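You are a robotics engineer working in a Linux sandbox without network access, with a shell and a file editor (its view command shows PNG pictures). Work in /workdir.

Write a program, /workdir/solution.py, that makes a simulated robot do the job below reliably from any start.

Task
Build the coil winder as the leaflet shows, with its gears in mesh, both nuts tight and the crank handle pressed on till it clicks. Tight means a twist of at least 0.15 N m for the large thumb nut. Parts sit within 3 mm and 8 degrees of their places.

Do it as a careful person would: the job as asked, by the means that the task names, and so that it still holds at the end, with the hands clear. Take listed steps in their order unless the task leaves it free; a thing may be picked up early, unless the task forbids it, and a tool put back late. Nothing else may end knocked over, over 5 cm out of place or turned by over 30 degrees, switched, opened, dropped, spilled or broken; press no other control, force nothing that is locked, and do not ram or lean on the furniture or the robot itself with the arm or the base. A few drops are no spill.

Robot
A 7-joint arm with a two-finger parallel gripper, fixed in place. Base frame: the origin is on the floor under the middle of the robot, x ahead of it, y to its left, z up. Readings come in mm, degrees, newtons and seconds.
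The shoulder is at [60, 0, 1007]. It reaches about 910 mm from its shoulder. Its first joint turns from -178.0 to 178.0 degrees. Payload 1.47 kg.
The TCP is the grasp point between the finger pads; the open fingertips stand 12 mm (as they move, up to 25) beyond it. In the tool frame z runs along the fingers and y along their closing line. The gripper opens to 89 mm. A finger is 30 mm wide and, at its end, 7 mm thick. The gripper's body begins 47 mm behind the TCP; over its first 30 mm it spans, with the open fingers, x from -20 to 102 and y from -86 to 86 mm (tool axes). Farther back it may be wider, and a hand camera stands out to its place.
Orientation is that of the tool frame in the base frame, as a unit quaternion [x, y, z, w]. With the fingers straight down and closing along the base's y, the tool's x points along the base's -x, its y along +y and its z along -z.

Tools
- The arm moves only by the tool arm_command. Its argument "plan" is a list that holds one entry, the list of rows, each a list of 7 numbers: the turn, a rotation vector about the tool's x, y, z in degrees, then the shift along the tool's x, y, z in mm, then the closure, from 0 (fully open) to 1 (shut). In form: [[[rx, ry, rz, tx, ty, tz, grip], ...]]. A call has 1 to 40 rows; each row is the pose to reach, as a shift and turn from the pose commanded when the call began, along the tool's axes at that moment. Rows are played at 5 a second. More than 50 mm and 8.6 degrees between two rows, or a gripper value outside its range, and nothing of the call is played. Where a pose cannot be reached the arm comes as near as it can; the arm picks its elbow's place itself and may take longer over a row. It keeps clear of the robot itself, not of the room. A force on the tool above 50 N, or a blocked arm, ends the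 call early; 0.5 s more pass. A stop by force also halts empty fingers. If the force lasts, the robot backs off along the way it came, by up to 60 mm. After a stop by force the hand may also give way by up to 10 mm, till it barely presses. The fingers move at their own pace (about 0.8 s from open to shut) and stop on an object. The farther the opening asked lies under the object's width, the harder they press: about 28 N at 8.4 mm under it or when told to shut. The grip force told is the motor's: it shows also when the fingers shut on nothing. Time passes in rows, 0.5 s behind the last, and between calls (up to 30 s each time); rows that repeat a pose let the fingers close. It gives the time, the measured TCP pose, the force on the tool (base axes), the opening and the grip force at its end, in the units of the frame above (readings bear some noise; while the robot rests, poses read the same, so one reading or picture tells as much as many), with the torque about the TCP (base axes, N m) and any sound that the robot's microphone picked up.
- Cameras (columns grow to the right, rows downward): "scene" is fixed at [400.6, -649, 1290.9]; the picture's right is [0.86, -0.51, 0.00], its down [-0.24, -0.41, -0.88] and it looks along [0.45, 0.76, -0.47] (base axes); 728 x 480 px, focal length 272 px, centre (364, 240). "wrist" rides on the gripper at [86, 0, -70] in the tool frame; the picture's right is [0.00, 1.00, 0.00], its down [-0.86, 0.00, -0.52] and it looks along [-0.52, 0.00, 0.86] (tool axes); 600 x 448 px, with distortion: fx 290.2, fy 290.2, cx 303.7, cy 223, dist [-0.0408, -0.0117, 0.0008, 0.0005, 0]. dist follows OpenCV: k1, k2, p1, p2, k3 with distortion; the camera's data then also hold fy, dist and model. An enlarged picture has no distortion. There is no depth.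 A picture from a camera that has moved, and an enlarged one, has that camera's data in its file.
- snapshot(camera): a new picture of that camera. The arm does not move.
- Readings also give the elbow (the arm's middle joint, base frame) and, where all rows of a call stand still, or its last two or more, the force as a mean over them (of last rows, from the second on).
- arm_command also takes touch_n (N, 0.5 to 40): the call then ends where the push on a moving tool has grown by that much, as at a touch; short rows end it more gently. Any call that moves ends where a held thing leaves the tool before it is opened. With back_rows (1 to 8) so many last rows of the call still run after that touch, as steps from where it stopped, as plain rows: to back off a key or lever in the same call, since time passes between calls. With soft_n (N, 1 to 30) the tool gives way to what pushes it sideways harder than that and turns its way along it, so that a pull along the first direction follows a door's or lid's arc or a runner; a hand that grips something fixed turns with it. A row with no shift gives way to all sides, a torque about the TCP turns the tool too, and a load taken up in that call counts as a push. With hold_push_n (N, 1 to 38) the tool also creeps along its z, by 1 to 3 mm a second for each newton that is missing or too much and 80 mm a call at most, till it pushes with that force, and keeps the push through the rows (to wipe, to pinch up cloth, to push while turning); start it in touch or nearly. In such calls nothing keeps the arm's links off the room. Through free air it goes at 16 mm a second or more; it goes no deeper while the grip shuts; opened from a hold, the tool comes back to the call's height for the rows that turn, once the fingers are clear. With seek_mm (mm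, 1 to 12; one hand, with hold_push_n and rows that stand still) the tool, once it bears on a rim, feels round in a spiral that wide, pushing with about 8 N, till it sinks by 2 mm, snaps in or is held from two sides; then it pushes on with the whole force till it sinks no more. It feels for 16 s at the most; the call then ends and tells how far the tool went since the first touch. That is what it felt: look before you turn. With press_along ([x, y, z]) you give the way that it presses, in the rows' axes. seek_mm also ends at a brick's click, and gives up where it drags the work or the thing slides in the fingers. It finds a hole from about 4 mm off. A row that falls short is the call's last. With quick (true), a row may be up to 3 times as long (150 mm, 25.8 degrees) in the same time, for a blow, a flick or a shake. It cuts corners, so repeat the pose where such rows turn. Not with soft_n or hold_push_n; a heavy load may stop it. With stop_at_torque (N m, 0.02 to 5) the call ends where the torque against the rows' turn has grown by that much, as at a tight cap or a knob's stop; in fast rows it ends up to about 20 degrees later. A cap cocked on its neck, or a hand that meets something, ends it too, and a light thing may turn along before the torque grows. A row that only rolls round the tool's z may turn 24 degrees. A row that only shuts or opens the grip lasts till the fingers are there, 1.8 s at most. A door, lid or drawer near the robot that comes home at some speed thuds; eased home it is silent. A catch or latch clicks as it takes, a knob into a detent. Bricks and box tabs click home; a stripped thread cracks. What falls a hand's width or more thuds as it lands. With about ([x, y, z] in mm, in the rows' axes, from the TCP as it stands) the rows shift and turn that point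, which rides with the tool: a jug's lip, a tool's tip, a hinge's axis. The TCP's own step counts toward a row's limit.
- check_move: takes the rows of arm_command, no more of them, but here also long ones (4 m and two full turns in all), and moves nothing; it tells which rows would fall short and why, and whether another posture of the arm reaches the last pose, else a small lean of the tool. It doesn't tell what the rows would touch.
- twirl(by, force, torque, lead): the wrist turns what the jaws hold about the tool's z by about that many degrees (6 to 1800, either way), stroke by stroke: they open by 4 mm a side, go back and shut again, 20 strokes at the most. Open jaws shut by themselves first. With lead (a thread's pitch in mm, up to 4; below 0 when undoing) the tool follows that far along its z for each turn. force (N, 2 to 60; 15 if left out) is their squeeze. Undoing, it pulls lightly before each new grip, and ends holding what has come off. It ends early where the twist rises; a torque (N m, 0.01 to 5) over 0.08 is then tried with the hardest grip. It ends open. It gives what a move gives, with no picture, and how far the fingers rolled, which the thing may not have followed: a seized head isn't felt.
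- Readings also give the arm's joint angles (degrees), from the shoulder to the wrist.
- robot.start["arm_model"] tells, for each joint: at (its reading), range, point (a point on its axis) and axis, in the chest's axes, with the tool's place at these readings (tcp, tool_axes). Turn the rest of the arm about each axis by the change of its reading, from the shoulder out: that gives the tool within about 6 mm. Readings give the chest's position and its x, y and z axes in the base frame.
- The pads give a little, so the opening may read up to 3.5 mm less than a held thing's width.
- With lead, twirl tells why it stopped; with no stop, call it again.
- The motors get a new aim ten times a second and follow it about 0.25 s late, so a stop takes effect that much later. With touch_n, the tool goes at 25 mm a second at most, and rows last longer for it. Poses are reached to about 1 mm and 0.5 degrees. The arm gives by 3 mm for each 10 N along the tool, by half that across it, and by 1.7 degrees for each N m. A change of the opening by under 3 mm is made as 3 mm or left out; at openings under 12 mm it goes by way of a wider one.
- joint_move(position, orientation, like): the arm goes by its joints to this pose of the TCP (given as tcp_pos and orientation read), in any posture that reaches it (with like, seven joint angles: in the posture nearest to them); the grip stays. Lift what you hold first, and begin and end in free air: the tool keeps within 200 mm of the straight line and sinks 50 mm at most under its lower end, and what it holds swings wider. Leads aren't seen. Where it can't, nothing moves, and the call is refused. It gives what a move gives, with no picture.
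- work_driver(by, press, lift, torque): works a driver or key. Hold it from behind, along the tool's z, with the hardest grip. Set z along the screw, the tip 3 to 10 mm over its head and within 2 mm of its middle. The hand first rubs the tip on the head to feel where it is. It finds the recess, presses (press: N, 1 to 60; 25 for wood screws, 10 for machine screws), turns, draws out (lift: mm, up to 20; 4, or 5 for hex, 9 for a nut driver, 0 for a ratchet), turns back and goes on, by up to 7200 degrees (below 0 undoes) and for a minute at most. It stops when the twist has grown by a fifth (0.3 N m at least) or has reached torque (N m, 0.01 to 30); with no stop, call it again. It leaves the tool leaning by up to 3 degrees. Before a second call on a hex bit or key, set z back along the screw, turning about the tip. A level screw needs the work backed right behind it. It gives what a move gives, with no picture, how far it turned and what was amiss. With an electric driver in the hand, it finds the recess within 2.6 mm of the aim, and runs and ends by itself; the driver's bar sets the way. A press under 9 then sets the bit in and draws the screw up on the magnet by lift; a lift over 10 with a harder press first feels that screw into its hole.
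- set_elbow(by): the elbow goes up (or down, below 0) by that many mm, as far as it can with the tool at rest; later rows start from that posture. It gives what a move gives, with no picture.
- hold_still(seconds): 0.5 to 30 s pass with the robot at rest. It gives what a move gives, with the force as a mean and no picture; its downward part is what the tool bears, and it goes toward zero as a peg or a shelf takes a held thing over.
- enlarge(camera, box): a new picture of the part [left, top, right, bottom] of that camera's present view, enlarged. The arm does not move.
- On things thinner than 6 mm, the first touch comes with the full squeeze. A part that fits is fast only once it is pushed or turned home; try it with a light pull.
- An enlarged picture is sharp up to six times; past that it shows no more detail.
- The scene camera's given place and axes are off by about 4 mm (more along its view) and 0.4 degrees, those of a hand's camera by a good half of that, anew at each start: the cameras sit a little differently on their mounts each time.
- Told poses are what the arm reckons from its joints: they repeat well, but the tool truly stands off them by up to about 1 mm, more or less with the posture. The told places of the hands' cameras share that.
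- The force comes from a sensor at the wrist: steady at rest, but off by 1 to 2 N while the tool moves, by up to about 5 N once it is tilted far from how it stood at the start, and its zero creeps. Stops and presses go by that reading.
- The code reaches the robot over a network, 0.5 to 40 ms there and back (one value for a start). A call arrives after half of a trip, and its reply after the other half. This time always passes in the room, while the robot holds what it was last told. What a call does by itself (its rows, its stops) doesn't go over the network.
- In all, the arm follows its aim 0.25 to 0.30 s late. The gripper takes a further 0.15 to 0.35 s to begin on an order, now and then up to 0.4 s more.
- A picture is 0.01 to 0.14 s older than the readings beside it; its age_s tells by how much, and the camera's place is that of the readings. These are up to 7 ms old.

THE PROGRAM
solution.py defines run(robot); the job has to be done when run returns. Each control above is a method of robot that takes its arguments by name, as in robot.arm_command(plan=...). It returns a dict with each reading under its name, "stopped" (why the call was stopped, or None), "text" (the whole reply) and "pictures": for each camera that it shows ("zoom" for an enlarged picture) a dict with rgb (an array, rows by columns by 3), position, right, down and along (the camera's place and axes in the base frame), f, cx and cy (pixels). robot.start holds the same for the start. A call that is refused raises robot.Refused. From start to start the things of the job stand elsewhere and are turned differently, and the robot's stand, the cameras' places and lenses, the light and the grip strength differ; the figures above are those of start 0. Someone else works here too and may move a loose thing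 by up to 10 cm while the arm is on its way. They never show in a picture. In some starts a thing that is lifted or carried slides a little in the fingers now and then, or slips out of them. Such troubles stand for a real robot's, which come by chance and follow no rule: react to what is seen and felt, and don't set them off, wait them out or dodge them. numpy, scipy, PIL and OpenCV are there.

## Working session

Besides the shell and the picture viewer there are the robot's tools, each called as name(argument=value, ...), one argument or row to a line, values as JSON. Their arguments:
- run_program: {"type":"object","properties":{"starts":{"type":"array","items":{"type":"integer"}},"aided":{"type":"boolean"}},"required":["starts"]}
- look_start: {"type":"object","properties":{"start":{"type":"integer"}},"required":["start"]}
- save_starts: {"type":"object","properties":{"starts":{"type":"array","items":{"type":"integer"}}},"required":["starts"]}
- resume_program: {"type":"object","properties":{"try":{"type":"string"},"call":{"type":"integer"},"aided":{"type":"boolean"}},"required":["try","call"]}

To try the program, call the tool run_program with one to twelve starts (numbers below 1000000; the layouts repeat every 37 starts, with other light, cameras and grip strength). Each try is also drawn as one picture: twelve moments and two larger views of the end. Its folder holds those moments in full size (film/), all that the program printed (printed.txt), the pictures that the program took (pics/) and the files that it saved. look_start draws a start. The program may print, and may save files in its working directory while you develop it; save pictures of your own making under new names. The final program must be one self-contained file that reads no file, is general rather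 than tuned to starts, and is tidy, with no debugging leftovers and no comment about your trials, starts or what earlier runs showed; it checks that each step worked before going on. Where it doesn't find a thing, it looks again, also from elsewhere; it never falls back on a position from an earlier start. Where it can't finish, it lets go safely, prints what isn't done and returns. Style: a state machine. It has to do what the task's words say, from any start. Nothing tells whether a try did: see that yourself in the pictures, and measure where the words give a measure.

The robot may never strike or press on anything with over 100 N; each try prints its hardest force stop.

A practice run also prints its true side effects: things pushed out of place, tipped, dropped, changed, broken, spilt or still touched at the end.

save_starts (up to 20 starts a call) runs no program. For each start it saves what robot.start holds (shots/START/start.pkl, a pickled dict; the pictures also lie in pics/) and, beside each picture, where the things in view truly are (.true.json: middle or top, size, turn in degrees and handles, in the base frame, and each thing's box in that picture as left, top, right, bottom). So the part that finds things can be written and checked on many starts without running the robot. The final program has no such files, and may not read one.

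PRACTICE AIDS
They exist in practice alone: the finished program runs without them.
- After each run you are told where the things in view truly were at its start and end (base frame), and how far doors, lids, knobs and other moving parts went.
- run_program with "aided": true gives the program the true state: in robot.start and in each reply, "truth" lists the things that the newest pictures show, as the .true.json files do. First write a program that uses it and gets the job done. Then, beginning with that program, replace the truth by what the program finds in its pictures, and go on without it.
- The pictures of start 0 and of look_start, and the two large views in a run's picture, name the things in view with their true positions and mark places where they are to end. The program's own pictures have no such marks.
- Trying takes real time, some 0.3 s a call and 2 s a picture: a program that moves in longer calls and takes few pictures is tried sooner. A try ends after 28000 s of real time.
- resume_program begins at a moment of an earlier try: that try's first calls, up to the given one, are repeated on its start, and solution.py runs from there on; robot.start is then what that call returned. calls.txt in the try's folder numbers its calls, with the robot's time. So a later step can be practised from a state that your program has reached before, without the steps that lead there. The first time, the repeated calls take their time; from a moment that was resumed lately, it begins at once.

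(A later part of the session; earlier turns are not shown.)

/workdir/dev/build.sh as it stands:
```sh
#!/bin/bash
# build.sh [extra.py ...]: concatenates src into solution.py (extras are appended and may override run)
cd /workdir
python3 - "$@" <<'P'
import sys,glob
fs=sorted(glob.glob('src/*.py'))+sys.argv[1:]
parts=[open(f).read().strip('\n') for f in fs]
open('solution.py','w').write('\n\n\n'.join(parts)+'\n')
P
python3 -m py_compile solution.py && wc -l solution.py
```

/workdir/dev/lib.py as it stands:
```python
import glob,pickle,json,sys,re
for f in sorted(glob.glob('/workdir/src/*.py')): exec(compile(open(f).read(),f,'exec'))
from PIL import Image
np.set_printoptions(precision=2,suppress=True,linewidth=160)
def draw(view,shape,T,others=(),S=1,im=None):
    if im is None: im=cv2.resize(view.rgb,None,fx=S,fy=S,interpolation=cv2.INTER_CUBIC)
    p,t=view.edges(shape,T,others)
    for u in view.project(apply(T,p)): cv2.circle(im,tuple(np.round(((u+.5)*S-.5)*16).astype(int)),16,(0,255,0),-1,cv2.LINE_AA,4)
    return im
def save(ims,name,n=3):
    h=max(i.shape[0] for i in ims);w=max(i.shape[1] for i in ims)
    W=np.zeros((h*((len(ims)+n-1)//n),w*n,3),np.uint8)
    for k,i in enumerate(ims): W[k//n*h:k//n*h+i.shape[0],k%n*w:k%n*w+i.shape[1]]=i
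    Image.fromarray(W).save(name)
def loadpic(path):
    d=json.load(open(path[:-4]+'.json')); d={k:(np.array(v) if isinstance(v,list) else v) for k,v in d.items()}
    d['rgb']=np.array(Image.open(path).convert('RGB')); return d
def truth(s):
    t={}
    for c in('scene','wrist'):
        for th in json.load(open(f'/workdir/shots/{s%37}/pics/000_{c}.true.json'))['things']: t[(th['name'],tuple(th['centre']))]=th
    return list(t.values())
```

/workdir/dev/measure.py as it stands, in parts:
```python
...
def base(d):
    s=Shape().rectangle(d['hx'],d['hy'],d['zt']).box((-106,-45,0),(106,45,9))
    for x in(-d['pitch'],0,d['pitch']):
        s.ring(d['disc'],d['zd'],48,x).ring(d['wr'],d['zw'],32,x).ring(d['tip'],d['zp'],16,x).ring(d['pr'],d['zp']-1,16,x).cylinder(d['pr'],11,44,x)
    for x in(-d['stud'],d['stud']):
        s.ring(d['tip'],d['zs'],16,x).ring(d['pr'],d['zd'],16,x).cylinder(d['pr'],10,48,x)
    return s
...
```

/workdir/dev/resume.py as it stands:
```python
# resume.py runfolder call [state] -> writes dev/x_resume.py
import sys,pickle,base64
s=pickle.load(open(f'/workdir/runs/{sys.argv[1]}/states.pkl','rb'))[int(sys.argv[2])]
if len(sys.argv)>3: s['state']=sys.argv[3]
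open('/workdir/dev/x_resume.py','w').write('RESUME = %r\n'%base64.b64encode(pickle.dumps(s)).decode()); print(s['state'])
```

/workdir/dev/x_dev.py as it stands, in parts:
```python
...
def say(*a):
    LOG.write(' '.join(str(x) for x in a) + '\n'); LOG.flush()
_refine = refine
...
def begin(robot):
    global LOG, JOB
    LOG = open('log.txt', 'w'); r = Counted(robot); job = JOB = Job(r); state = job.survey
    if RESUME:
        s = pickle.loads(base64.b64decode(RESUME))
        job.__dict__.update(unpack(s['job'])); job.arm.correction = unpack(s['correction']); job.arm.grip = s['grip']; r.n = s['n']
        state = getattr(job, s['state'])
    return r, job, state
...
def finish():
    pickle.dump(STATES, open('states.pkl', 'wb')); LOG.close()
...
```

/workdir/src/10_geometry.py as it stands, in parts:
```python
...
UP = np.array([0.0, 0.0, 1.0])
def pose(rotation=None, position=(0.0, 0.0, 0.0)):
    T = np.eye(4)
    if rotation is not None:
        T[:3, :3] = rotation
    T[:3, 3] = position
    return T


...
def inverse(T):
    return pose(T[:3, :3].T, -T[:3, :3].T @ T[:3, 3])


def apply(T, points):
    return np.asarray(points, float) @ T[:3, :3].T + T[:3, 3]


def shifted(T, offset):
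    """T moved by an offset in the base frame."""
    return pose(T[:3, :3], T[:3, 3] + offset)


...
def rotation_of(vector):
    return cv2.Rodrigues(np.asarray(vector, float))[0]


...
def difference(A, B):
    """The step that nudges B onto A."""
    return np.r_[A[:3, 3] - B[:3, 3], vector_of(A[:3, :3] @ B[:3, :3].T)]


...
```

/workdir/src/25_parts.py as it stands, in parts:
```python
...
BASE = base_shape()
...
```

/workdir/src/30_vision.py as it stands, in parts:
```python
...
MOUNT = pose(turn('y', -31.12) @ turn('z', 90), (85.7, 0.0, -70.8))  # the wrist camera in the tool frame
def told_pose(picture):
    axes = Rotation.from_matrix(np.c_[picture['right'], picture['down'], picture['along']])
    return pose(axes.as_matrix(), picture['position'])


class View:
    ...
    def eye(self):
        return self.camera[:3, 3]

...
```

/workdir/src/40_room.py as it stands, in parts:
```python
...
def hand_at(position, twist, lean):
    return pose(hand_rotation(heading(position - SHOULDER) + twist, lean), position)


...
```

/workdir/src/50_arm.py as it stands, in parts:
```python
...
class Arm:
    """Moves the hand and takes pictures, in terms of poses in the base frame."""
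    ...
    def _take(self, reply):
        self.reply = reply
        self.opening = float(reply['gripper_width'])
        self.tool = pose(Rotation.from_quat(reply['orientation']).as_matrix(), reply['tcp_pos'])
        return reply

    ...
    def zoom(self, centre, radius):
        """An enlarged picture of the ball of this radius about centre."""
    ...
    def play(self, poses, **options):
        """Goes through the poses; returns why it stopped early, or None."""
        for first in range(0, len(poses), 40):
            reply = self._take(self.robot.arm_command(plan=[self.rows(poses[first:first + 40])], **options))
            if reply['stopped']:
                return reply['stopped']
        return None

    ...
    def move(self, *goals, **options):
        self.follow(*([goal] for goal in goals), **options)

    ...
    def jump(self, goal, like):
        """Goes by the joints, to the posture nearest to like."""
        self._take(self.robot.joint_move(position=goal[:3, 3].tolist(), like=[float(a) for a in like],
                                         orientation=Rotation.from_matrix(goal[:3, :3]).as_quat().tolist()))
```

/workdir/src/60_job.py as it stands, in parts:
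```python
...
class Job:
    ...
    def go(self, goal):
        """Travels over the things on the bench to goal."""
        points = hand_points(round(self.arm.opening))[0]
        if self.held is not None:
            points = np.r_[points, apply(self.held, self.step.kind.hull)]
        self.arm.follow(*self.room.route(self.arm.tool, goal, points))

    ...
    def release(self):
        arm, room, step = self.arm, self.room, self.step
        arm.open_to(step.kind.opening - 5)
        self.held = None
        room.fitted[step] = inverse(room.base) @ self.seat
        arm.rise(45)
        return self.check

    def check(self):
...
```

```bash
cd /workdir/runs/009_start7; ls; cut -c1-260 log.txt | sed -n '18,200p' | sed 's/arm_command/ac/; s/q=\[.*\] stop/stop/' | grep -v enlarge
```

```text
calls.txt
film
film.png
fit001_fit_base.jpg
fit002_fit_base.jpg
fit003_fit_base.jpg
fit004_calibrate.jpg
fit005_fit_standing.jpg
fit006_pick.jpg
fit007_fit_held.jpg
fit008_fit_held.jpg
fit009_measure_place.jpg
fit010_fit_held.jpg
fit011_check.jpg
fit012_fit_standing.jpg
fit013_pick.jpg
fit014_fit_held.jpg
fit015_fit_held.jpg
fit016_measure_place.jpg
fit017_fit_held.jpg
log.txt
pics
printed.txt
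solution.py
states.pkl
  #16 snapshot {'camera': 'wrist'} rows= t=None p=None F=None M=None w=None q=None stop=None
== call 16 t=27.2 find_base 
  #17 ac {} rows=27 t=35.6 p=[504.8, 274.0, 839.4] F=[0.3, 0.2, 0.0] M=[-0.02, 0.03, -0.01] w=88.8 stop=None
  #18 ac {} rows=1 t=36.4 p=[502.7, 273.1, 839.3] F=[-0.3, -0.1, 0.1] M=[0.01, -0.05, -0.01] w=88.8 stop=None
  #19 ac {} rows=1 t=37.1 p=[502.4, 273.2, 840.7] F=[-0.3, -0.1, 0.1] M=[0.02, -0.05, 0.0] w=88.8 stop=None
  #20 ac {} rows=1 t=37.8 p=[503.6, 273.1, 839.5] F=[-0.3, -0.1, 0.2] M=[0.02, -0.04, -0.01] w=88.8 stop=None
  #21 ac {} rows=1 t=38.6 p=[502.6, 272.2, 839.8] F=[-0.3, -0.1, 0.4] M=[0.01, -0.04, -0.01] w=88.8 stop=None
  #23 ac {} rows=26 t=44.4 p=[502.6, 273.3, 840.6] F=[-0.3, 0.1, 0.0] M=[-0.01, -0.05, -0.01] w=88.8 stop=None
  #24 ac {} rows=1 t=45.1 p=[502.9, 273.5, 839.1] F=[-0.3, 0.2, 0.1] M=[-0.03, -0.05, -0.01] w=88.8 stop=None
  #25 ac {} rows=1 t=45.8 p=[502.8, 272.4, 840.2] F=[-0.2, 0.0, 0.0] M=[0.0, -0.03, -0.01] w=88.8 stop=None
  #26 ac {} rows=1 t=46.6 p=[502.7, 273.4, 840.3] F=[-0.3, -0.2, 0.3] M=[0.03, -0.06, -0.01] w=88.8 stop=None
  #27 ac {} rows=1 t=47.3 p=[503.2, 272.5, 840.6] F=[-0.1, 0.2, 0.1] M=[-0.03, -0.03, -0.01] w=88.8 stop=None
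  #29 ac {} rows=26 t=53.1 p=[502.1, 272.9, 839.3] F=[-0.2, 0.3, 0.0] M=[-0.05, -0.04, -0.01] w=88.8 stop=None
  #30 ac {} rows=1 t=53.8 p=[502.9, 273.1, 840.2] F=[-0.3, 0.4, -0.1] M=[-0.06, -0.06, -0.01] w=88.8 stop=None
  #31 ac {} rows=1 t=54.5 p=[502.8, 273.1, 840.1] F=[-0.2, 0.4, -0.1] M=[-0.07, -0.03, -0.01] w=88.8 stop=None
 fit001 fit_base q=0.92 n=396 d=[-0.17  0.05  0.42  0.15  0.09 -0.38] at=[506.52 275.   730.42] yaw=-96.8 tilt=0.2
 fit002 fit_base q=0.85 n=434 d=[-0.4   0.14  0.25 -0.13  0.22 -0.35] at=[507.28 273.08 730.25] yaw=-96.7 tilt=0.3
 fit003 fit_base q=0.87 n=425 d=[-0.23  0.58  0.   -0.12 -0.15 -0.44] at=[508.46 274.52 730.  ] yaw=-96.8 tilt=0.2
 fit004 calibrate q=0.85 n=1260 d=[ 0.01 -0.    0.06 -0.    0.    0.03] at=[507.45 274.37 730.02] yaw=-96.6 tilt=0.0
== call 32 t=54.5 next_step 
== call 32 t=54.5 locate the orange gear on its pin
  #33 ac {} rows=26 t=62.0 p=[372.2, 384.4, 835.3] F=[-0.3, 0.2, 0.0] M=[-0.02, -0.05, 0.0] w=88.8 stop=None
  #34 snapshot {'camera': 'wrist'} rows= t=None p=None F=None M=None w=None q=None stop=None
 fit005 fit_standing q=0.88 n=388 d=[ 0.35  0.23  0.44  0.   -0.    0.38] at=[371.73 386.58 730.44] yaw=-103.3 tilt=0.0
== call 35 t=62.0 pick the orange gear on its pin
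  #36 ac {} rows=5 t=64.9 p=[372.5, 386.1, 835.3] F=[-0.3, -0.1, -0.1] M=[0.0, -0.05, 0.0] w=30.5 stop=None
  #37 ac {'touch_n': 6} rows=14 t=68.4 p=[371.4, 386.3, 770.0] F=[-0.2, 0.2, 0.2] M=[-0.03, -0.04, -0.01] w=30.5 stop=None
  #38 ac {} rows=1 t=69.1 p=[371.2, 386.6, 770.5] F=[-0.1, 0.2, -0.2] M=[-0.04, -0.02, -0.01] w=30.5 stop=None
  #39 ac {} rows=1 t=69.9 p=[372.3, 386.9, 770.5] F=[-0.1, -0.1, -0.2] M=[0.0, -0.02, 0.0] w=30.5 stop=None
  #40 ac {} rows=1 t=70.6 p=[370.8, 387.2, 770.2] F=[-0.4, 0.0, -0.1] M=[-0.01, -0.07, -0.01] w=30.5 stop=None
  #41 ac {} rows=1 t=71.3 p=[372.4, 386.1, 770.5] F=[-0.3, 0.1, -0.4] M=[-0.02, -0.05, -0.01] w=30.5 stop=None
 fit006 pick q=0.90 n=298 d=[-0.34  0.02 -0.13  0.    0.    0.04] at=[371.39 386.61 730.31] yaw=-103.2 tilt=0.0
  #43 ac {} rows=2 t=72.9 p=[372.4, 386.0, 770.5] F=[-0.4, 0.2, -0.2] M=[-0.03, -0.06, 0.0] w=16.0 stop=None
  #44 ac {} rows=6 t=74.7 p=[372.5, 386.1, 835.8] F=[-0.4, -0.1, 0.0] M=[0.0, -0.07, -0.01] w=16.0 stop=None
 fit007 fit_held q=0.80 n=255 d=[ 0.1  -0.16 -0.16  0.17 -0.01 -0.12] at=[372.46 385.73 795.45] yaw=-103.3 tilt=0.2
== call 45 t=74.7 aim the orange gear on its pin
  #46 ac {} rows=10 t=77.3 p=[476.6, 252.1, 836.5] F=[-0.4, 0.3, -0.1] M=[-0.04, -0.07, 0.0] w=16.0 stop=None
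 fit008 fit_held q=0.87 n=254 d=[-0.07 -0.3  -0.63 -0.01 -0.07  0.12] at=[476.63 251.4  795.52] yaw=-96.5 tilt=0.2
 fit009 measure_place q=0.90 n=163 d=[ 0.32 -0.01  0.03  0.    0.   -0.01] at=[507.77 274.36 730.05] yaw=-96.6 tilt=0.0
  #49 ac {} rows=5 t=79.0 p=[512.0, 313.9, 822.9] F=[-0.3, 0.2, -0.3] M=[-0.02, -0.05, -0.01] w=16.0 stop=None
 fit010 fit_held q=0.87 n=254 d=[-0.63  0.33  0.47  0.05 -0.    0.1 ] at=[511.43 313.46 782.39] yaw=-96.4 tilt=0.3
  #51 ac {} rows=1 t=79.8 p=[513.1, 312.5, 818.2] F=[-0.3, 0.2, -0.1] M=[-0.03, -0.05, 0.0] w=16.0 stop=None
  #52 ac {} rows=1 t=80.5 p=[513.2, 312.6, 818.2] F=[-0.3, 0.2, -0.3] M=[-0.03, -0.05, 0.0] w=16.0 stop=None
  #53 ac {} rows=1 t=81.2 p=[512.5, 313.3, 818.0] F=[-0.3, 0.0, 0.1] M=[-0.01, -0.05, 0.0] w=16.0 stop=None
  #54 ac {} rows=1 t=82.0 p=[512.5, 313.2, 819.2] F=[-0.4, 0.1, -0.2] M=[-0.02, -0.07, 0.0] w=16.0 stop=None
== call 54 t=82.0 insert the orange gear on its pin
  #55 ac {'touch_n': 5} rows=26 t=87.8 p=[512.6, 312.9, 784.0] F=[-0.9, -0.2, 0.2] M=[-0.01, -0.01, 0.0] w=16.0 stop=stopped in row 26: the force on the tool changed by as much as was asked; the commanded 
    TEXT time_s: 87.8 | tcp_pos: [512.6, 312.9, 784.0] | orientation: [0.895, 0.447, -0.001, 0.003] | force: [-0.9, -0.2, 0.2] | wrist_torque: [-0.01, -0.01, 0.0] | gripper_width: 16.0 | gripper_force: 27.0 | joint angles: [-3.6, 38.7, 43.1, 107.1, -35.1, 48.5
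== call 55 t=87.8 release the orange gear on its pin
  #56 ac {} rows=2 t=89.2 p=[512.6, 312.9, 784.0] F=[-0.1, 0.0, 0.0] M=[-0.01, -0.03, 0.0] w=24.8 stop=None
  #57 ac {} rows=4 t=90.5 p=[513.3, 313.4, 828.6] F=[-0.2, 0.1, 0.2] M=[-0.02, -0.03, -0.01] w=24.8 stop=None
== call 57 t=90.5 check the orange gear on its pin
 fit011 check q=0.92 n=386 d=[ 0.34  0.09  0.54  0.   -0.   -0.31] at=[512.51 312.63 743.59] yaw=-96.9 tilt=0.0
== call 58 t=90.5 next_step the orange gear on its pin
== call 58 t=90.5 locate the riser on the yellow pin
  #59 ac {} rows=17 t=94.6 p=[516.3, 647.4, 825.2] F=[0.3, 0.9, 0.7] M=[-0.16, 0.05, -0.01] w=24.8 stop=None
  #60 snapshot {'camera': 'wrist'} rows= t=None p=None F=None M=None w=None q=None stop=None
 fit012 fit_standing q=0.71 n=153 d=[-0.5   0.17 -0.02 -0.    0.    0.  ] at=[520.7  654.69 729.98] yaw=58.4 tilt=0.0
== call 61 t=94.6 pick the riser on the yellow pin
  #62 ac {} rows=3 t=95.9 p=[517.8, 649.2, 825.8] F=[0.4, 1.0, 0.7] M=[-0.17, 0.07, -0.01] w=29.5 stop=None
  #63 ac {'touch_n': 6} rows=14 t=99.3 p=[517.7, 649.9, 760.3] F=[0.2, 0.5, 0.6] M=[-0.11, 0.04, -0.01] w=29.5 stop=None
  #64 ac {} rows=1 t=100.0 p=[517.6, 650.1, 760.3] F=[0.0, 0.8, 0.7] M=[-0.15, 0.02, -0.03] w=29.5 stop=None
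 fit013 pick q=0.92 n=152 d=[-0.28 -0.08 -0.   -0.   -0.    0.  ] at=[520.42 654.61 729.98] yaw=58.4 tilt=0.0
  #66 ac {} rows=2 t=101.6 p=[517.7, 650.0, 760.3] F=[0.1, 0.8, 0.6] M=[-0.15, 0.04, -0.02] w=16.0 stop=None
  #67 ac {} rows=6 t=103.3 p=[517.3, 650.2, 824.8] F=[0.0, 0.9, 0.3] M=[-0.15, -0.01, -0.03] w=16.0 stop=None
 fit014 fit_held q=0.66 n=103 d=[ 0.08 -0.07 -0.24 -0.19 -0.02  0.  ] at=[520.22 654.61 794.23] yaw=58.3 tilt=0.2
== call 68 t=103.3 aim the riser on the yellow pin
  #69 ac {} rows=22 t=108.3 p=[465.4, 213.9, 832.7] F=[0.2, 0.8, 0.4] M=[-0.12, 0.05, -0.04] w=16.0 stop=None
  #70 ac {} rows=1 t=109.1 p=[464.1, 214.3, 833.6] F=[0.5, 0.6, 0.2] M=[-0.1, 0.08, -0.02] w=16.0 stop=None
  #71 ac {} rows=1 t=109.8 p=[463.5, 214.1, 832.5] F=[0.2, 0.2, 0.8] M=[-0.06, 0.06, -0.01] w=16.0 stop=None
  #72 ac {} rows=1 t=110.5 p=[463.8, 214.2, 833.6] F=[0.1, 0.3, 0.8] M=[-0.07, 0.05, -0.02] w=16.0 stop=None
  #73 ac {} rows=1 t=111.3 p=[463.7, 214.2, 832.4] F=[0.2, 0.4, 0.8] M=[-0.07, 0.06, -0.02] w=16.0 stop=None
 fit015 fit_held q=0.58 n=102 d=[-0.27  0.1  -0.19  0.14  0.03 -0.  ] at=[468.27 216.3  801.63] yaw=23.0 tilt=0.4
 fit016 measure_place q=0.85 n=217 d=[ 0.37  0.35  0.19 -0.   -0.   -0.02] at=[507.83 274.72 730.21] yaw=-96.6 tilt=0.0
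  #76 ac {} rows=3 t=112.5 p=[499.1, 234.7, 813.0] F=[0.4, 0.6, 0.6] M=[-0.08, 0.09, -0.03] w=16.0 stop=None
 fit017 fit_held q=0.73 n=103 d=[-0.45 -0.05 -0.24 -0.06  0.1  -0.  ] at=[503.54 236.75 782.04] yaw=23.5 tilt=0.1
  #78 ac {} rows=1 t=113.3 p=[498.6, 233.9, 808.7] F=[-0.1, 0.5, 0.6] M=[-0.09, 0.0, -0.03] w=16.0 stop=None
  #79 ac {} rows=1 t=114.1 p=[498.9, 235.0, 809.2] F=[-0.1, 0.7, 0.6] M=[-0.11, 0.02, -0.04] w=16.0 stop=None
  #80 ac {} rows=1 t=114.8 p=[498.9, 234.8, 809.2] F=[0.0, 0.1, 0.4] M=[-0.04, 0.02, -0.01] w=16.0 stop=None
  #81 ac {} rows=1 t=115.5 p=[499.0, 233.7, 809.1] F=[-0.2, 0.2, 0.7] M=[-0.05, -0.01, -0.02] w=16.0 stop=None
== call 81 t=115.5 insert the riser on the yellow pin
  #82 ac {'touch_n': 5} rows=25 t=117.0 p=[498.5, 234.5, 805.0] F=[-0.2, 0.3, 0.5] M=[-0.07, 0.03, -0.02] w=16.0 stop=stopped in row 5: the force on the tool changed by as much as was asked; the commande
    TEXT time_s: 117.0 | tcp_pos: [498.5, 234.5, 805.0] | orientation: [0.964, 0.199, 0.173, -0.034] | force: [-0.2, 0.3, 0.5] | wrist_torque: [-0.07, 0.03, -0.02] | gripper_width: 16.0 | gripper_force: 28.0 | joint angles: [-10.5, 16.8, 34.0, 136.9, -45.4, 12
Traceback (most recent call last):
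  File "solution.py", line 1471, in run
    mark(r, job, state); state = job.advance(state) if hasattr(job, 'advance') else state()
                                                                                    ~~~~~^^
  File "solution.py", line 1373, in insert
    raise Setback(f'the {step.kind.name} stops {left:.1f} mm over its seat')
<run_path>.Setback: the riser stops 30.8 mm over its seat
```

```bash
cd /workdir; cat > dev/x_noise.py <<'E'
def run(robot):
    arm=Arm(robot)
    arm.move(shifted(arm.tool,(1090-arm.tool[2,3])*UP))
    arm.jump(hand_at(np.array([500.,250,1000]),0,0),(20,0,0,110,0,55,0))
    arm.move(hand_at(np.array([500.,250,880]),0,0))
    out={}
    def seq(name,rowsets,**k):
        T0=arm.tool.copy(); C=np.eye(4); L=[]
        for rows in rowsets:
            arm._take(robot.arm_command(plan=[[list(r)+[0] for r in rows]],**k))
            C=C@pose(rotation_of(np.radians(rows[-1][:3])),rows[-1][3:])
            d=difference(arm.tool,T0@C); d[3:]*=57.3; L.append(d)
        L=np.array(L); out[name]=L
        print(name,'sd',L.std(0),'diff sd',np.diff(L,axis=0).std(0))
    z=lambda v:[0,0,0,0,0,v]
    seq('zero',[[z(0)]]*8)
    for a in (0.05,0.3,2,10): seq(f'z{a}',[[z(a*(-1)**k)] for k in range(14)])
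    seq('z2 x6rows',[[z((-1)**k*j/3) for j in range(1,7)] for k in range(14)])
    seq('z2 +still',[[z((-1)**k*2)]*5 for k in range(14)])
    seq('z10 touch',[[z((-1)**k*j*2) for j in range(1,6)] for k in range(14)],touch_n=5)
    seq('down 1',[[z(1)]]*14)
    pickle.dump(out,open('noise.pkl','wb'))
E
dev/build.sh dev/x_dev.py dev/x_noise.py; python3 dev/mont.py /tmp/m.png 3 runs/009_start7/fit01[0-7]*.jpg runs/009_start7/fit009*.jpg; cat dev/mont.py
```

```text
1498 solution.py
import sys
from PIL import Image, ImageDraw
out=sys.argv[1]; n=int(sys.argv[2]); fs=sys.argv[3:]
import os
S=float(os.environ.get('S',1))
ims=[Image.open(f).convert('RGB') for f in fs]
ims=[i.resize((int(i.width*S),int(i.height*S)),Image.LANCZOS) for i in ims]
w=max(i.width for i in ims);h=max(i.height for i in ims)
W=Image.new('RGB',(w*n,h*((len(ims)+n-1)//n)))
for k,im in enumerate(ims):
    W.paste(im,(k%n*w,k//n*h)); ImageDraw.Draw(W).text((k%n*w+3,k//n*h+3),'/'.join(fs[k].split('/')[-3:])[-40:],fill=(255,0,255))
W.save(out)
```

run_program(
  starts=[7],
)

```text
start 7: the program ran to its end; ended at 131 s after 123 calls; force stops 0; side effects: none; picture: runs/010_start7/film.png
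truly, at the start (base frame, mm): winder base middle [507.0, 275.0, 755.0], turned -97.0 degrees; orange crank gear middle [371.0, 387.0, 752.0], turned -103.0 degrees; teal double gear middle [462.0, 560.0, 741.0], turned -106.0 degrees; yellow spindle gear middle [474.0, 481.0, 746.0], turned 160.0 degrees; walnut top plate middle [526.0, 31.0, 745.0], turned -85.0 degrees; white pillar middle [537.0, 538.0, 743.0], turned 44.0 degrees; white pillar middle [565.0, 468.0, 743.0], turned -37.0 degrees; red hand wheel middle [343.0, 273.0, 743.0], turned 12.0 degrees; blue bobbin middle [482.0, -116.0, 746.0], turned 20.0 degrees; large thumb nut middle [455.0, 73.0, 737.0], turned 142.0 degrees; large thumb nut middle [367.0, 165.0, 737.0], turned -63.0 degrees; black crank handle middle [408.0, 269.0, 739.0], turned 71.0 degrees
truly, at the end (base frame, mm): winder base middle [507.0, 275.0, 755.0], turned -97.0 degrees; orange crank gear middle [371.0, 387.0, 752.0], turned -103.0 degrees; teal double gear middle [462.0, 560.0, 741.0], turned -106.0 degrees; yellow spindle gear middle [474.0, 481.0, 746.0], turned 160.0 degrees; walnut top plate middle [526.0, 31.0, 745.0], turned -85.0 degrees; red hand wheel middle [343.0, 273.0, 743.0], turned 12.0 degrees; blue bobbin middle [482.0, -116.0, 746.0], turned 20.0 degrees; large thumb nut middle [455.0, 73.0, 737.0], turned 142.0 degrees; large thumb nut middle [367.0, 165.0, 737.0], turned -63.0 degrees; black crank handle middle [408.0, 269.0, 739.0], turned 71.0 degrees; plate rest middle [526.0, 31.0, 736.0], turned -85.0 degrees; turntable leaflet middle [721.0, 65.0, 863.0], turned 90.0 degrees; winder leaflet middle [719.0, 490.0, 863.0], turned -90.0 degrees
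zero sd [0.03 0.04 0.03 0.01 0.04 0.  ] diff sd [0.03 0.06 0.05 0.02 0.06 0.  ]
z0.05 sd [0.   0.   0.02 0.   0.   0.  ] diff sd [0.   0.   0.05 0.   0.   0.  ]
z0.3 sd [0.   0.03 0.15 0.   0.   0.  ] diff sd [0.   0.04 0.3  0.   0.   0.  ]
z2 sd [0.31 0.11 0.18 0.01 0.06 0.  ] diff sd [0.26 0.14 0.3  0.03 0.11 0.  ]
z10 sd [0.35 0.21 0.27 0.01 0.05 0.  ] diff sd [0.63 0.35 0.48 0.03 0.1  0.  ]
z2 x6rows sd [0.12 0.08 0.4  0.01 0.06 0.  ] diff sd [0.19 0.12 0.71 0.03 0.11 0.  ]
z2 +still sd [0.11 0.15 0.13 0.01 0.05 0.  ] diff sd [0.15 0.18 0.14 0.03 0.1  0.  ]
z10 touch sd [0.26 0.25 0.26 0.01 0.05 0.  ] diff sd [0.51 0.43 0.35 0.03 0.1  0.  ]
down 1 sd [0.43 0.1  0.3  0.   0.   0.  ] diff sd [0.69 0.14 0.23 0.   0.   0.  ]
```

```bash
cd /workdir; python3 - <<'E'
import pickle,numpy as np
np.set_printoptions(precision=2,suppress=True,linewidth=200)
o=pickle.load(open('runs/010_start7/noise.pkl','rb'))
for k in ('z0.3','z2','z10','z2 x6rows','z2 +still','down 1'):
    print(k); print(o[k][:,[0,1,2,4]].T)
E
rm -f /tmp/m.png; S=0.75 python3 dev/mont.py /tmp/m.png 3 runs/009_start7/fit01[034567]*.jpg
```

```text
z0.3
[[-0.   0.  -0.   0.  -0.   0.  -0.   0.  -0.   0.  -0.   0.  -0.   0. ]
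 [ 0.   0.   0.   0.   0.   0.   0.   0.   0.   0.   0.   0.  -0.1  0. ]
 [ 0.3  0.   0.3  0.   0.3  0.   0.3  0.   0.3  0.   0.3  0.   0.3  0. ]
 [ 0.   0.   0.   0.   0.   0.   0.   0.   0.   0.   0.   0.   0.   0. ]]
z2
[[-0.2   0.2  -0.1  -0.2  -0.    0.1  -0.   -0.1  -0.2   0.5   0.6   0.6   0.6   0.4 ]
 [ 0.   -0.1   0.1  -0.2  -0.1  -0.2  -0.1   0.   -0.1  -0.1  -0.3  -0.2  -0.2  -0.3 ]
 [-0.1   0.1  -0.2  -0.1  -0.2   0.2   0.1   0.1  -0.4   0.3  -0.    0.1  -0.    0.2 ]
 [ 0.   -0.11  0.   -0.11  0.   -0.11  0.   -0.11  0.   -0.11  0.   -0.11  0.   -0.11]]
z10
[[-0.32 -0.8  -0.32 -0.9  -0.22 -0.6  -0.12 -0.4  -0.02 -0.7   0.08 -0.5   0.38 -0.7 ]
 [ 0.51  0.1   0.21  0.    0.41  0.3   0.61  0.1   0.41  0.1   0.41  0.2   0.51 -0.1 ]
 [ 0.5  -0.4   0.2  -0.2  -0.   -0.5   0.3  -0.3  -0.    0.    0.2  -0.2  -0.    0.2 ]
 [ 0.    0.11  0.11  0.11  0.    0.11  0.    0.11  0.    0.11  0.    0.11  0.    0.11]]
z2 x6rows
[[ 0.6   0.4   0.5   0.3   0.5   0.5   0.6   0.7   0.5   0.7   0.5   0.6   0.3   0.6 ]
 [ 0.2   0.3   0.3   0.1   0.2   0.2   0.2   0.3   0.2   0.4   0.3   0.1   0.2   0.3 ]
 [-0.5  -0.4  -0.6  -0.5   0.3  -0.7   0.2  -0.5   0.1  -0.8   0.1  -0.8   0.1   0.2 ]
 [ 0.   -0.11  0.   -0.11  0.   -0.11  0.   -0.11  0.   -0.11  0.   -0.11  0.   -0.11]]
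z2 +still
[[-0.    0.1  -0.   -0.1   0.1  -0.1   0.1  -0.1  -0.1  -0.2  -0.    0.1   0.2   0.  ]
 [ 0.    0.2   0.1   0.3  -0.2  -0.1  -0.3  -0.1  -0.2  -0.1  -0.1  -0.1  -0.1  -0.1 ]
 [-0.2  -0.2  -0.3  -0.4  -0.2  -0.3  -0.4  -0.6  -0.4  -0.6  -0.4  -0.3  -0.4  -0.5 ]
 [ 0.11  0.11  0.    0.11  0.11  0.11  0.    0.11  0.    0.11  0.    0.11  0.    0.11]]
down 1
[[-0.   -0.2  -0.21 -0.41 -0.31 -0.31 -0.42 -0.52  0.68 -0.42  0.67 -0.43 -0.33  0.67]
 [ 0.   -0.2   0.1   0.11  0.01  0.01  0.01 -0.09 -0.09  0.01 -0.18 -0.18  0.02  0.02]
 [ 0.2  -0.   -0.   -0.2  -0.3  -0.3  -0.5  -0.7  -0.8  -0.5  -0.8  -0.4  -0.2  -0.6 ]
 [ 0.11  0.11  0.11  0.11  0.11  0.11  0.11  0.11  0.11  0.11  0.11  0.11  0.11  0.11]]
```

```bash
cd /workdir; ls runs/009_start7/pics | head -80 | tr '\n' ' '; cat > /tmp/c.py <<'E'
exec(open('/workdir/dev/lib.py').read())
L=open('runs/009_start7/log.txt').read().split('\n'); last=None; P=[]
for l in L:
    m=re.match(r'  #(\d+) (\w+) .* p=(\[.*?\]|None)',l)
    if not m: continue
    if m[3]!='None': last=np.array(eval(m[3]))
    else: P.append((int(m[1]),last))
fs=sorted(glob.glob('runs/009_start7/pics/*.json'))[2:]
print(len(P),len(fs))
for (n,p),f in zip(P,fs):
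    d=json.load(open(f)); print(n,f[-14:],(told_pose(d)@inverse(MOUNT))[:3,3]-p,d.get('age_s'))
print(d)
E
python3 /tmp/c.py
```

```text
000_scene.json 000_scene.png 000_wrist.json 000_wrist.png 005_wrist.json 005_wrist.png 007_wrist.json 007_wrist.png 010_wrist.json 010_wrist.png 012_wrist.json 012_wrist.png 015_wrist.json 015_wrist.png 017_wrist.json 017_wrist.png 020_wrist.json 020_wrist.png 027_zoom.json 027_zoom.png 034_zoom.json 034_zoom.png 039_zoom.json 039_zoom.png 042_wrist.json 042_wrist.png 043_zoom.json 043_zoom.png 051_zoom.json 051_zoom.png 055_zoom.json 055_zoom.png 057_zoom.json 057_zoom.png 058_zoom.json 058_zoom.png 060_zoom.json 060_zoom.png 070_zoom.json 070_zoom.png 073_wrist.json 073_wrist.png 074_zoom.json 074_zoom.png 079_zoom.json 079_zoom.png 082_zoom.json 082_zoom.png 089_zoom.json 089_zoom.png 090_zoom.json 090_zoom.png 092_zoom.json 092_zoom.png 25 25
4 005_wrist.json [ 0.25  0.06 -0.18] 0.026
6 007_wrist.json [-0.16  0.19  0.04] 0.049
8 010_wrist.json [-0.01  0.28  0.26] 0.038
10 012_wrist.json [-0.48  0.07  0.23] 0.024
12 015_wrist.json [-0.28 -0.02  0.17] 0.035
14 017_wrist.json [-0.14  0.12  0.06] 0.035
16 020_wrist.json [-0.17 -0.08  0.08] 0.025
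22 /027_zoom.json [-0.15  0.2   0.19] 0.038
28 /034_zoom.json [-0.53 -0.07  0.03] 0.046
32 /039_zoom.json [ 0.05 -0.37 -0.03] 0.036
34 042_wrist.json [-0.28 -0.3   0.16] 0.037
35 /043_zoom.json [-0.18 -0.41  0.17] 0.038
42 /051_zoom.json [-0.14  0.07  0.47] 0.053
45 /055_zoom.json [-0.2  -0.21  0.12] 0.024
47 /057_zoom.json [-0.1  -0.23 -0.15] 0.05
48 /058_zoom.json [-0.19 -0.24 -0.15] 0.054
50 /060_zoom.json [-0.71  0.09  0.36] 0.024
58 /070_zoom.json [-0.34 -0.06  0.35] 0.045
60 073_wrist.json [-0.03  0.01  0.13] 0.028
61 /074_zoom.json [ 0.21 -0.1   0.47] 0.038
65 /079_zoom.json [-0.11 -0.04  0.09] 0.038
68 /082_zoom.json [-0.05  0.26  0.4 ] 0.042
74 /089_zoom.json [-0.15  0.32  0.16] 0.054
75 /090_zoom.json [-0.14  0.32  0.26] 0.038
77 /092_zoom.json [-0.61  0.25 -0.15] 0.041
{'position': [549.8, 257.3, 908.9], 'right': [0.3943, -0.919, 0.0032], 'down': [-0.9027, -0.3866, 0.1892], 'along': [-0.1727, -0.0775, -0.9819], 'f': 1739.6, 'cx': 295.5, 'cy': -144.1, 'age_s': 0.041}
```

```bash
cd /workdir; python3 - <<'E'
import pickle,numpy as np
np.set_printoptions(precision=2,suppress=True,linewidth=200)
o=pickle.load(open('runs/010_start7/noise.pkl','rb'))
print(o['zero'].T[:3])
E
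python3 dev/resume.py 009_start7 32; cat > dev/x_noise.py <<'E'
def run(robot):
    r,job,state=begin(robot); arm=job.arm; base=job.room.base
    job.go(hand_at(base[:3,3]+np.array([-50,-20,85.]),0,0)); arm.move(arm.tool)
    out={}
    def look():
        v=arm.zoom(apply(base,(0,0,15)),22); f=_refine([v],BASE,base,(2,2,2,.001,.001,.001),(),(2,1.2,.6,.3,.3))
        return v.tool[:3,3], v.tool[:3,3]-(f.T[:3,3]-base[:3,3])
    def seq(name,rowsets,**k):
        T0=arm.tool.copy(); C=np.eye(4); L=[]
        for rows in rowsets:
            arm._take(robot.arm_command(plan=[[list(r)+[0] for r in rows]],**k))
            C=C@pose(rotation_of(np.radians(rows[-1][:3])),rows[-1][3:]); c=(T0@C)[:3,3]
            told,true=look(); L.append(np.r_[arm.tool[:3,3]-c,told-c,true-c])
        L=np.array(L); out[name]=L; say(name); say(L.T)
    z=lambda v:[0,0,0,0,0,v]; x=lambda v:[0,0,0,v,0,0]
    seq('x0.15',[[x(.15)]]*10)
    seq('down 1',[[z(1)]]*10)
    seq('z10',[[z(-10*(-1)**k)] for k in range(8)])
    seq('z10 still',[[z(-10*(-1)**k)]*4 for k in range(8)])
    finish()
E
dev/build.sh dev/x_dev.py dev/x_resume.py dev/x_noise.py
```

```text
[[0.4 0.5 0.5 0.5 0.5 0.5 0.5 0.5]
 [0.1 0.2 0.2 0.2 0.1 0.2 0.2 0.2]
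 [0.5 0.6 0.5 0.5 0.5 0.5 0.5 0.5]]
locate
1499 solution.py
```

resume_program(
  try="009_start7",
  call=32,
)

```text
start 7: the program ran to its end; ended at 95 s after 75 calls; force stops 0; side effects: none; picture: runs/011_start7/film.png
truly, at the start (base frame, mm): winder base middle [507.0, 275.0, 755.0], turned -97.0 degrees; orange crank gear middle [371.0, 387.0, 752.0], turned -103.0 degrees; teal double gear middle [462.0, 560.0, 741.0], turned -106.0 degrees; yellow spindle gear middle [474.0, 481.0, 746.0], turned 160.0 degrees; walnut top plate middle [526.0, 31.0, 745.0], turned -85.0 degrees; white pillar middle [537.0, 538.0, 743.0], turned 44.0 degrees; white pillar middle [565.0, 468.0, 743.0], turned -37.0 degrees; red hand wheel middle [343.0, 273.0, 743.0], turned 12.0 degrees; blue bobbin middle [482.0, -116.0, 746.0], turned 20.0 degrees; large thumb nut middle [455.0, 73.0, 737.0], turned 142.0 degrees; large thumb nut middle [367.0, 165.0, 737.0], turned -63.0 degrees; black crank handle middle [408.0, 269.0, 739.0], turned 71.0 degrees
truly, at the end (base frame, mm): winder base middle [507.0, 275.0, 755.0], turned -97.0 degrees; orange crank gear middle [371.0, 387.0, 752.0], turned -103.0 degrees; walnut top plate middle [526.0, 31.0, 745.0], turned -85.0 degrees; red hand wheel middle [343.0, 273.0, 743.0], turned 12.0 degrees; blue bobbin middle [482.0, -116.0, 746.0], turned 20.0 degrees; large thumb nut middle [455.0, 73.0, 737.0], turned 142.0 degrees; large thumb nut middle [367.0, 165.0, 737.0], turned -63.0 degrees; black crank handle middle [408.0, 269.0, 739.0], turned 71.0 degrees; plate rest middle [526.0, 31.0, 736.0], turned -85.0 degrees; turntable leaflet middle [721.0, 65.0, 863.0], turned 90.0 degrees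; winder leaflet middle [719.0, 490.0, 863.0], turned -90.0 degrees
```

```bash
cd /workdir; ls runs | tail -2; grep -v '^  #' runs/011*/log.txt
```

```text
010_start7
011_start7
x0.15
[[-0.13 -0.25 -0.38 -0.5  -0.63 -0.76 -0.88 -1.01 -0.03 -0.16]
 [-0.08 -0.16 -0.24 -0.33 -0.41 -0.49 -0.57 -0.65 -0.63 -0.71]
 [ 0.1   0.1   0.1   0.1   0.1   0.1   0.1   0.11  0.11  0.21]
 [-0.23 -0.36 -0.49 -0.61 -0.74 -0.86 -0.99 -1.12 -0.16 -0.36]
 [-0.3  -0.38 -0.46 -0.54 -0.62 -0.71 -0.78 -0.87 -0.63 -0.72]
 [ 0.28  0.28  0.28  0.28  0.28  0.29  0.29  0.29  0.49  0.57]
 [-0.39 -0.52 -0.64 -0.78 -0.89 -1.02 -1.14 -1.29 -0.36 -0.51]
 [-0.08 -0.12 -0.22 -0.3  -0.39 -0.45 -0.54 -0.62 -0.68 -0.73]
 [ 0.12  0.16  0.17  0.11  0.16  0.15  0.18  0.12  0.1   0.22]]
down 1
[[ 0.11  0.01  0.02 -0.07 -0.07  0.04  0.05  0.06 -0.04 -0.13]
 [-0.   -0.   -0.11 -0.31 -0.11 -0.01 -0.11 -0.12  0.18  0.08]
 [-0.3  -0.2  -0.3  -0.   -0.4  -0.5  -0.6  -0.5  -0.6  -0.7 ]
 [-0.23 -0.08 -0.29 -0.18 -0.24 -0.25 -0.45 -0.12 -0.33 -0.43]
 [-0.01 -0.33  0.   -0.13 -0.05 -0.24 -0.15 -0.06 -0.14 -0.13]
 [ 0.01 -0.13 -0.03 -0.21 -0.34 -0.13 -0.22 -0.34 -0.44 -0.54]
 [-0.39 -0.44 -0.48 -0.43 -0.47 -0.48 -0.49 -0.54 -0.55 -0.58]
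 [-0.07 -0.09 -0.07 -0.04 -0.05 -0.04 -0.04 -0.   -0.07 -0.04]
 [-0.17 -0.28 -0.33 -0.26 -0.33 -0.36 -0.42 -0.5  -0.55 -0.59]]
z10
[[-0.57 -0.2  -0.57 -0.3  -0.67 -0.2  -0.57 -0.7 ]
 [-0.08  0.1  -0.18  0.2  -0.18  0.2  -0.38  0.  ]
 [ 0.6   0.7   0.4   0.2   0.    0.2   0.3   0.1 ]
 [-0.62 -0.47 -0.95 -0.57 -0.78 -0.48 -0.96 -0.7 ]
 [-0.29  0.14 -0.16  0.11  0.04  0.35 -0.35  0.08]
 [ 1.02  0.67  0.43  0.29  0.06  0.48  0.53  0.17]
 [-0.97 -0.65 -0.9  -0.74 -1.01 -0.54 -1.02 -0.88]
 [-0.23  0.1  -0.18  0.23 -0.31  0.41 -0.37  0.21]
 [ 0.68  0.69  0.48  0.26  0.05  0.38  0.46  0.07]]
z10 still
[[-0.17  0.1   0.03  0.    0.83  0.    0.53  0.6 ]
 [-0.18  0.2  -0.28  0.1  -0.18  0.3  -0.08  0.1 ]
 [ 0.1   0.1   0.1  -0.1   0.1   0.7   0.    0.8 ]
 [-0.26  0.29 -0.46 -0.39  0.53 -0.07  0.31  0.52]
 [-0.41  0.09 -0.09  0.08 -0.09  0.15 -0.18 -0.01]
 [ 0.27  0.38  0.26  0.36  0.47  0.77  0.38  0.95]
 [-0.54 -0.16 -0.55 -0.47  0.34 -0.31  0.12  0.28]
 [-0.12  0.13 -0.13  0.26 -0.02  0.13 -0.02  0.02]
 [ 0.13  0.32  0.1  -0.01  0.21  0.7   0.17  0.76]]
```

```bash
cd /workdir
python3 dev/resume.py 009_start7 81; cat > dev/x_exp.py <<'E'
def run(robot):
    r,job,state=begin(robot); arm=job.arm
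    tool=job.seat@inverse(job.held); say('goal',tool[:3,3])
    down=(arm.tool[:3,:3].T@-UP).tolist()
    arm.play([arm.tool]*2,hold_push_n=10,seek_mm=3,press_along=down); say(arm.reply['text'])
    arm.play([arm.tool]*3); say(arm.reply['text'])
    job.release(); job.check()
    finish()
E
dev/build.sh dev/x_dev.py dev/x_resume.py dev/x_exp.py
```

```text
insert
1487 solution.py
```

resume_program(
  try="009_start7",
  call=82,
)

```text
start 7: the program ran to its end; ended at 125 s after 6 calls; force stops 0; side effects: none; picture: runs/012_start7/film.png
truly, at the start (base frame, mm): winder base middle [507.0, 275.0, 755.0], turned -97.0 degrees; orange crank gear middle [371.0, 387.0, 752.0], turned -103.0 degrees; teal double gear middle [462.0, 560.0, 741.0], turned -106.0 degrees; yellow spindle gear middle [474.0, 481.0, 746.0], turned 160.0 degrees; walnut top plate middle [526.0, 31.0, 745.0], turned -85.0 degrees; white pillar middle [537.0, 538.0, 743.0], turned 44.0 degrees; white pillar middle [565.0, 468.0, 743.0], turned -37.0 degrees; red hand wheel middle [343.0, 273.0, 743.0], turned 12.0 degrees; blue bobbin middle [482.0, -116.0, 746.0], turned 20.0 degrees; large thumb nut middle [455.0, 73.0, 737.0], turned 142.0 degrees; large thumb nut middle [367.0, 165.0, 737.0], turned -63.0 degrees; black crank handle middle [408.0, 269.0, 739.0], turned 71.0 degrees
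truly, at the end (base frame, mm): winder base middle [507.0, 275.0, 755.0], turned -97.0 degrees; orange crank gear middle [512.0, 313.0, 766.0], turned -97.0 degrees; purple riser middle [503.0, 237.0, 750.0], turned 41.0 degrees; yellow spindle gear middle [474.0, 481.0, 746.0], turned 160.0 degrees; walnut top plate middle [526.0, 31.0, 745.0], turned -85.0 degrees; white pillar middle [565.0, 468.0, 743.0], turned -37.0 degrees; red hand wheel middle [343.0, 273.0, 743.0], turned 12.0 degrees; blue bobbin middle [482.0, -116.0, 746.0], turned 20.0 degrees; large thumb nut middle [455.0, 73.0, 737.0], turned 142.0 degrees; large thumb nut middle [367.0, 165.0, 737.0], turned -63.0 degrees; black crank handle middle [408.0, 269.0, 739.0], turned 71.0 degrees; plate rest middle [526.0, 31.0, 736.0], turned -85.0 degrees; turntable leaflet middle [721.0, 65.0, 863.0], turned 90.0 degrees; winder leaflet middle [719.0, 490.0, 863.0], turned -90.0 degrees; skate bearing middle [930.0, 138.0, 751.0], turned 90.0 degrees
```

```bash
cd /workdir; cut -c1-1200 runs/012*/log.txt
```

```text
goal [499.04 234.52 774.18]
  #82 arm_command {'hold_push_n': 10, 'seek_mm': 3, 'press_along': [-0.34715206810826493, -0.0029572272493084556, 0.9378041887383264]} rows=2 t=121.1 p=[498.1, 234.0, 773.6] F=[-0.7, -0.1, 1.4] M=[-0.08, 0.03, -0.02] w=16.0 q=[1.1, 21.1, 19.9, 135.1, -62.5, 6.3, 56.5] stop=stopped in row 2: it sank and bears again, or is held from two sides; the commanded pose is now the measured one
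    TEXT time_s: 121.1 | tcp_pos: [498.1, 234.0, 773.6] | orientation: [0.962, 0.197, 0.187, -0.035] | force: [-0.7, -0.1, 1.4] | mean force: [-1.21, -0.16, 5.02] | wrist_torque: [-0.08, 0.03, -0.02] | gripper_width: 16.0 | gripper_force: 27.9 | joint angles: [1.1, 21.1, 19.9, 135.1, -62.5, 6.3, 56.5] | elbow: [211.1, 21.0, 1263.1] | joints allow a turn about the tool's z of: [220.0, -240.0] | the tool went since the first touch: [-0.8, -0.6, -31.3] | chest position: [-0.0, -0.1, 1007.1] | chest axes: [[1.0, 0.0, 0.0], [0.0, 1.0, 0.0], [0.0, 0.0, 1.0]] | stopped in row 2: it sank and bears again, or is held from two sides; the commanded pose is now the measured one
time_s: 121.1
tcp_pos: [498.1, 234.0, 773.6]
orientation: [0.962, 0.197, 0.187, -0.035]
force: [-0.7, -0.1, 1.4]
mean force: [-1.21, -0.16, 5.02]
wrist_torque: [-0.08, 0.03, -0.02]
gripper_width: 16.0
gripper_force: 27.9
joint angles: [1.1, 21.1, 19.9, 135.1, -62.5, 6.3, 56.5]
elbow: [211.1, 21.0, 1263.1]
joints allow a turn about the tool's z of: [220.0, -240.0]
the tool went since the first touch: [-0.8, -0.6, -31.3]
chest position: [-0.0, -0.1, 1007.1]
chest axes: [[1.0, 0.0, 0.0], [0.0, 1.0, 0.0], [0.0, 0.0, 1.0]]
stopped in row 2: it sank and bears again, or is held from two sides; the commanded pose is now the measured one
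  #83 arm_command {} rows=3 t=122.2 p=[498.0, 234.2, 773.6] F=[0.0, 0.5, 0.8] M=[-0.09, 0.04, -0.03] w=16.0 q=[1.1, 21.1, 19.9, 135.1, -62.5, 6.3, 56.5] stop=None
time_s: 122.2
tcp_pos: [498.0, 234.2, 773.6]
orientation: [0.962, 0.197, 0.188, -0.035]
force: [0.0, 0.5, 0.8]
mean force: [-0.12, 0.4, 0.81]
wrist_torque: [-0.09, 0.04, -0.03]
gripper_width: 16.0
gripper_force: 27.7
joint angles: [1.1, 21.1, 19.9, 135.1, -62.5, 6.3, 56.5]
elbow: [211.1, 21.0, 1263.1]
joints allow a turn about the tool's z of: [220.0, -240.0]
chest position: [-0.0, -0.1, 1007.1]
chest axes: [[1.0, 0.0, 0.0], [0.0, 1.0, 0.0], [0.0, 0.0, 1.0]]
  #84 arm_command {} rows=2 t=123.5 p=[498.0, 234.2, 773.6] F=[-0.1, 0.4, 0.7] M=[-0.08, 0.02, -0.03] w=24.5 q=[1.1, 21.1, 19.9, 135.1, -62.5, 6.3, 56.5] stop=None
  #85 arm_command {} rows=4 t=124.9 p=[498.1, 234.4, 818.5] F=[0.0, 0.4, 0.1] M=[-0.07, -0.01, -0.04] w=24.5 q=[-10.3, 13.8, 34.0, 138.5, -43.2, 10.7, 39.5] stop=None
  #86 snapshot {'camera': 'wrist'} rows= t=None p=None F=None M=None w=None q=None stop=None
  #87 enlarge {'camera': 'wrist', 'box': [254, 221, 353, 295]} rows= t=None p=None F=None M=None w=None q=None stop=None
 fit001 check q=0.89 n=119 d=[ 0.17 -0.29 -0.29 -0.    0.   -0.  ] at=[503.59 236.25 742.92] yaw=23.4 tilt=0.0
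```

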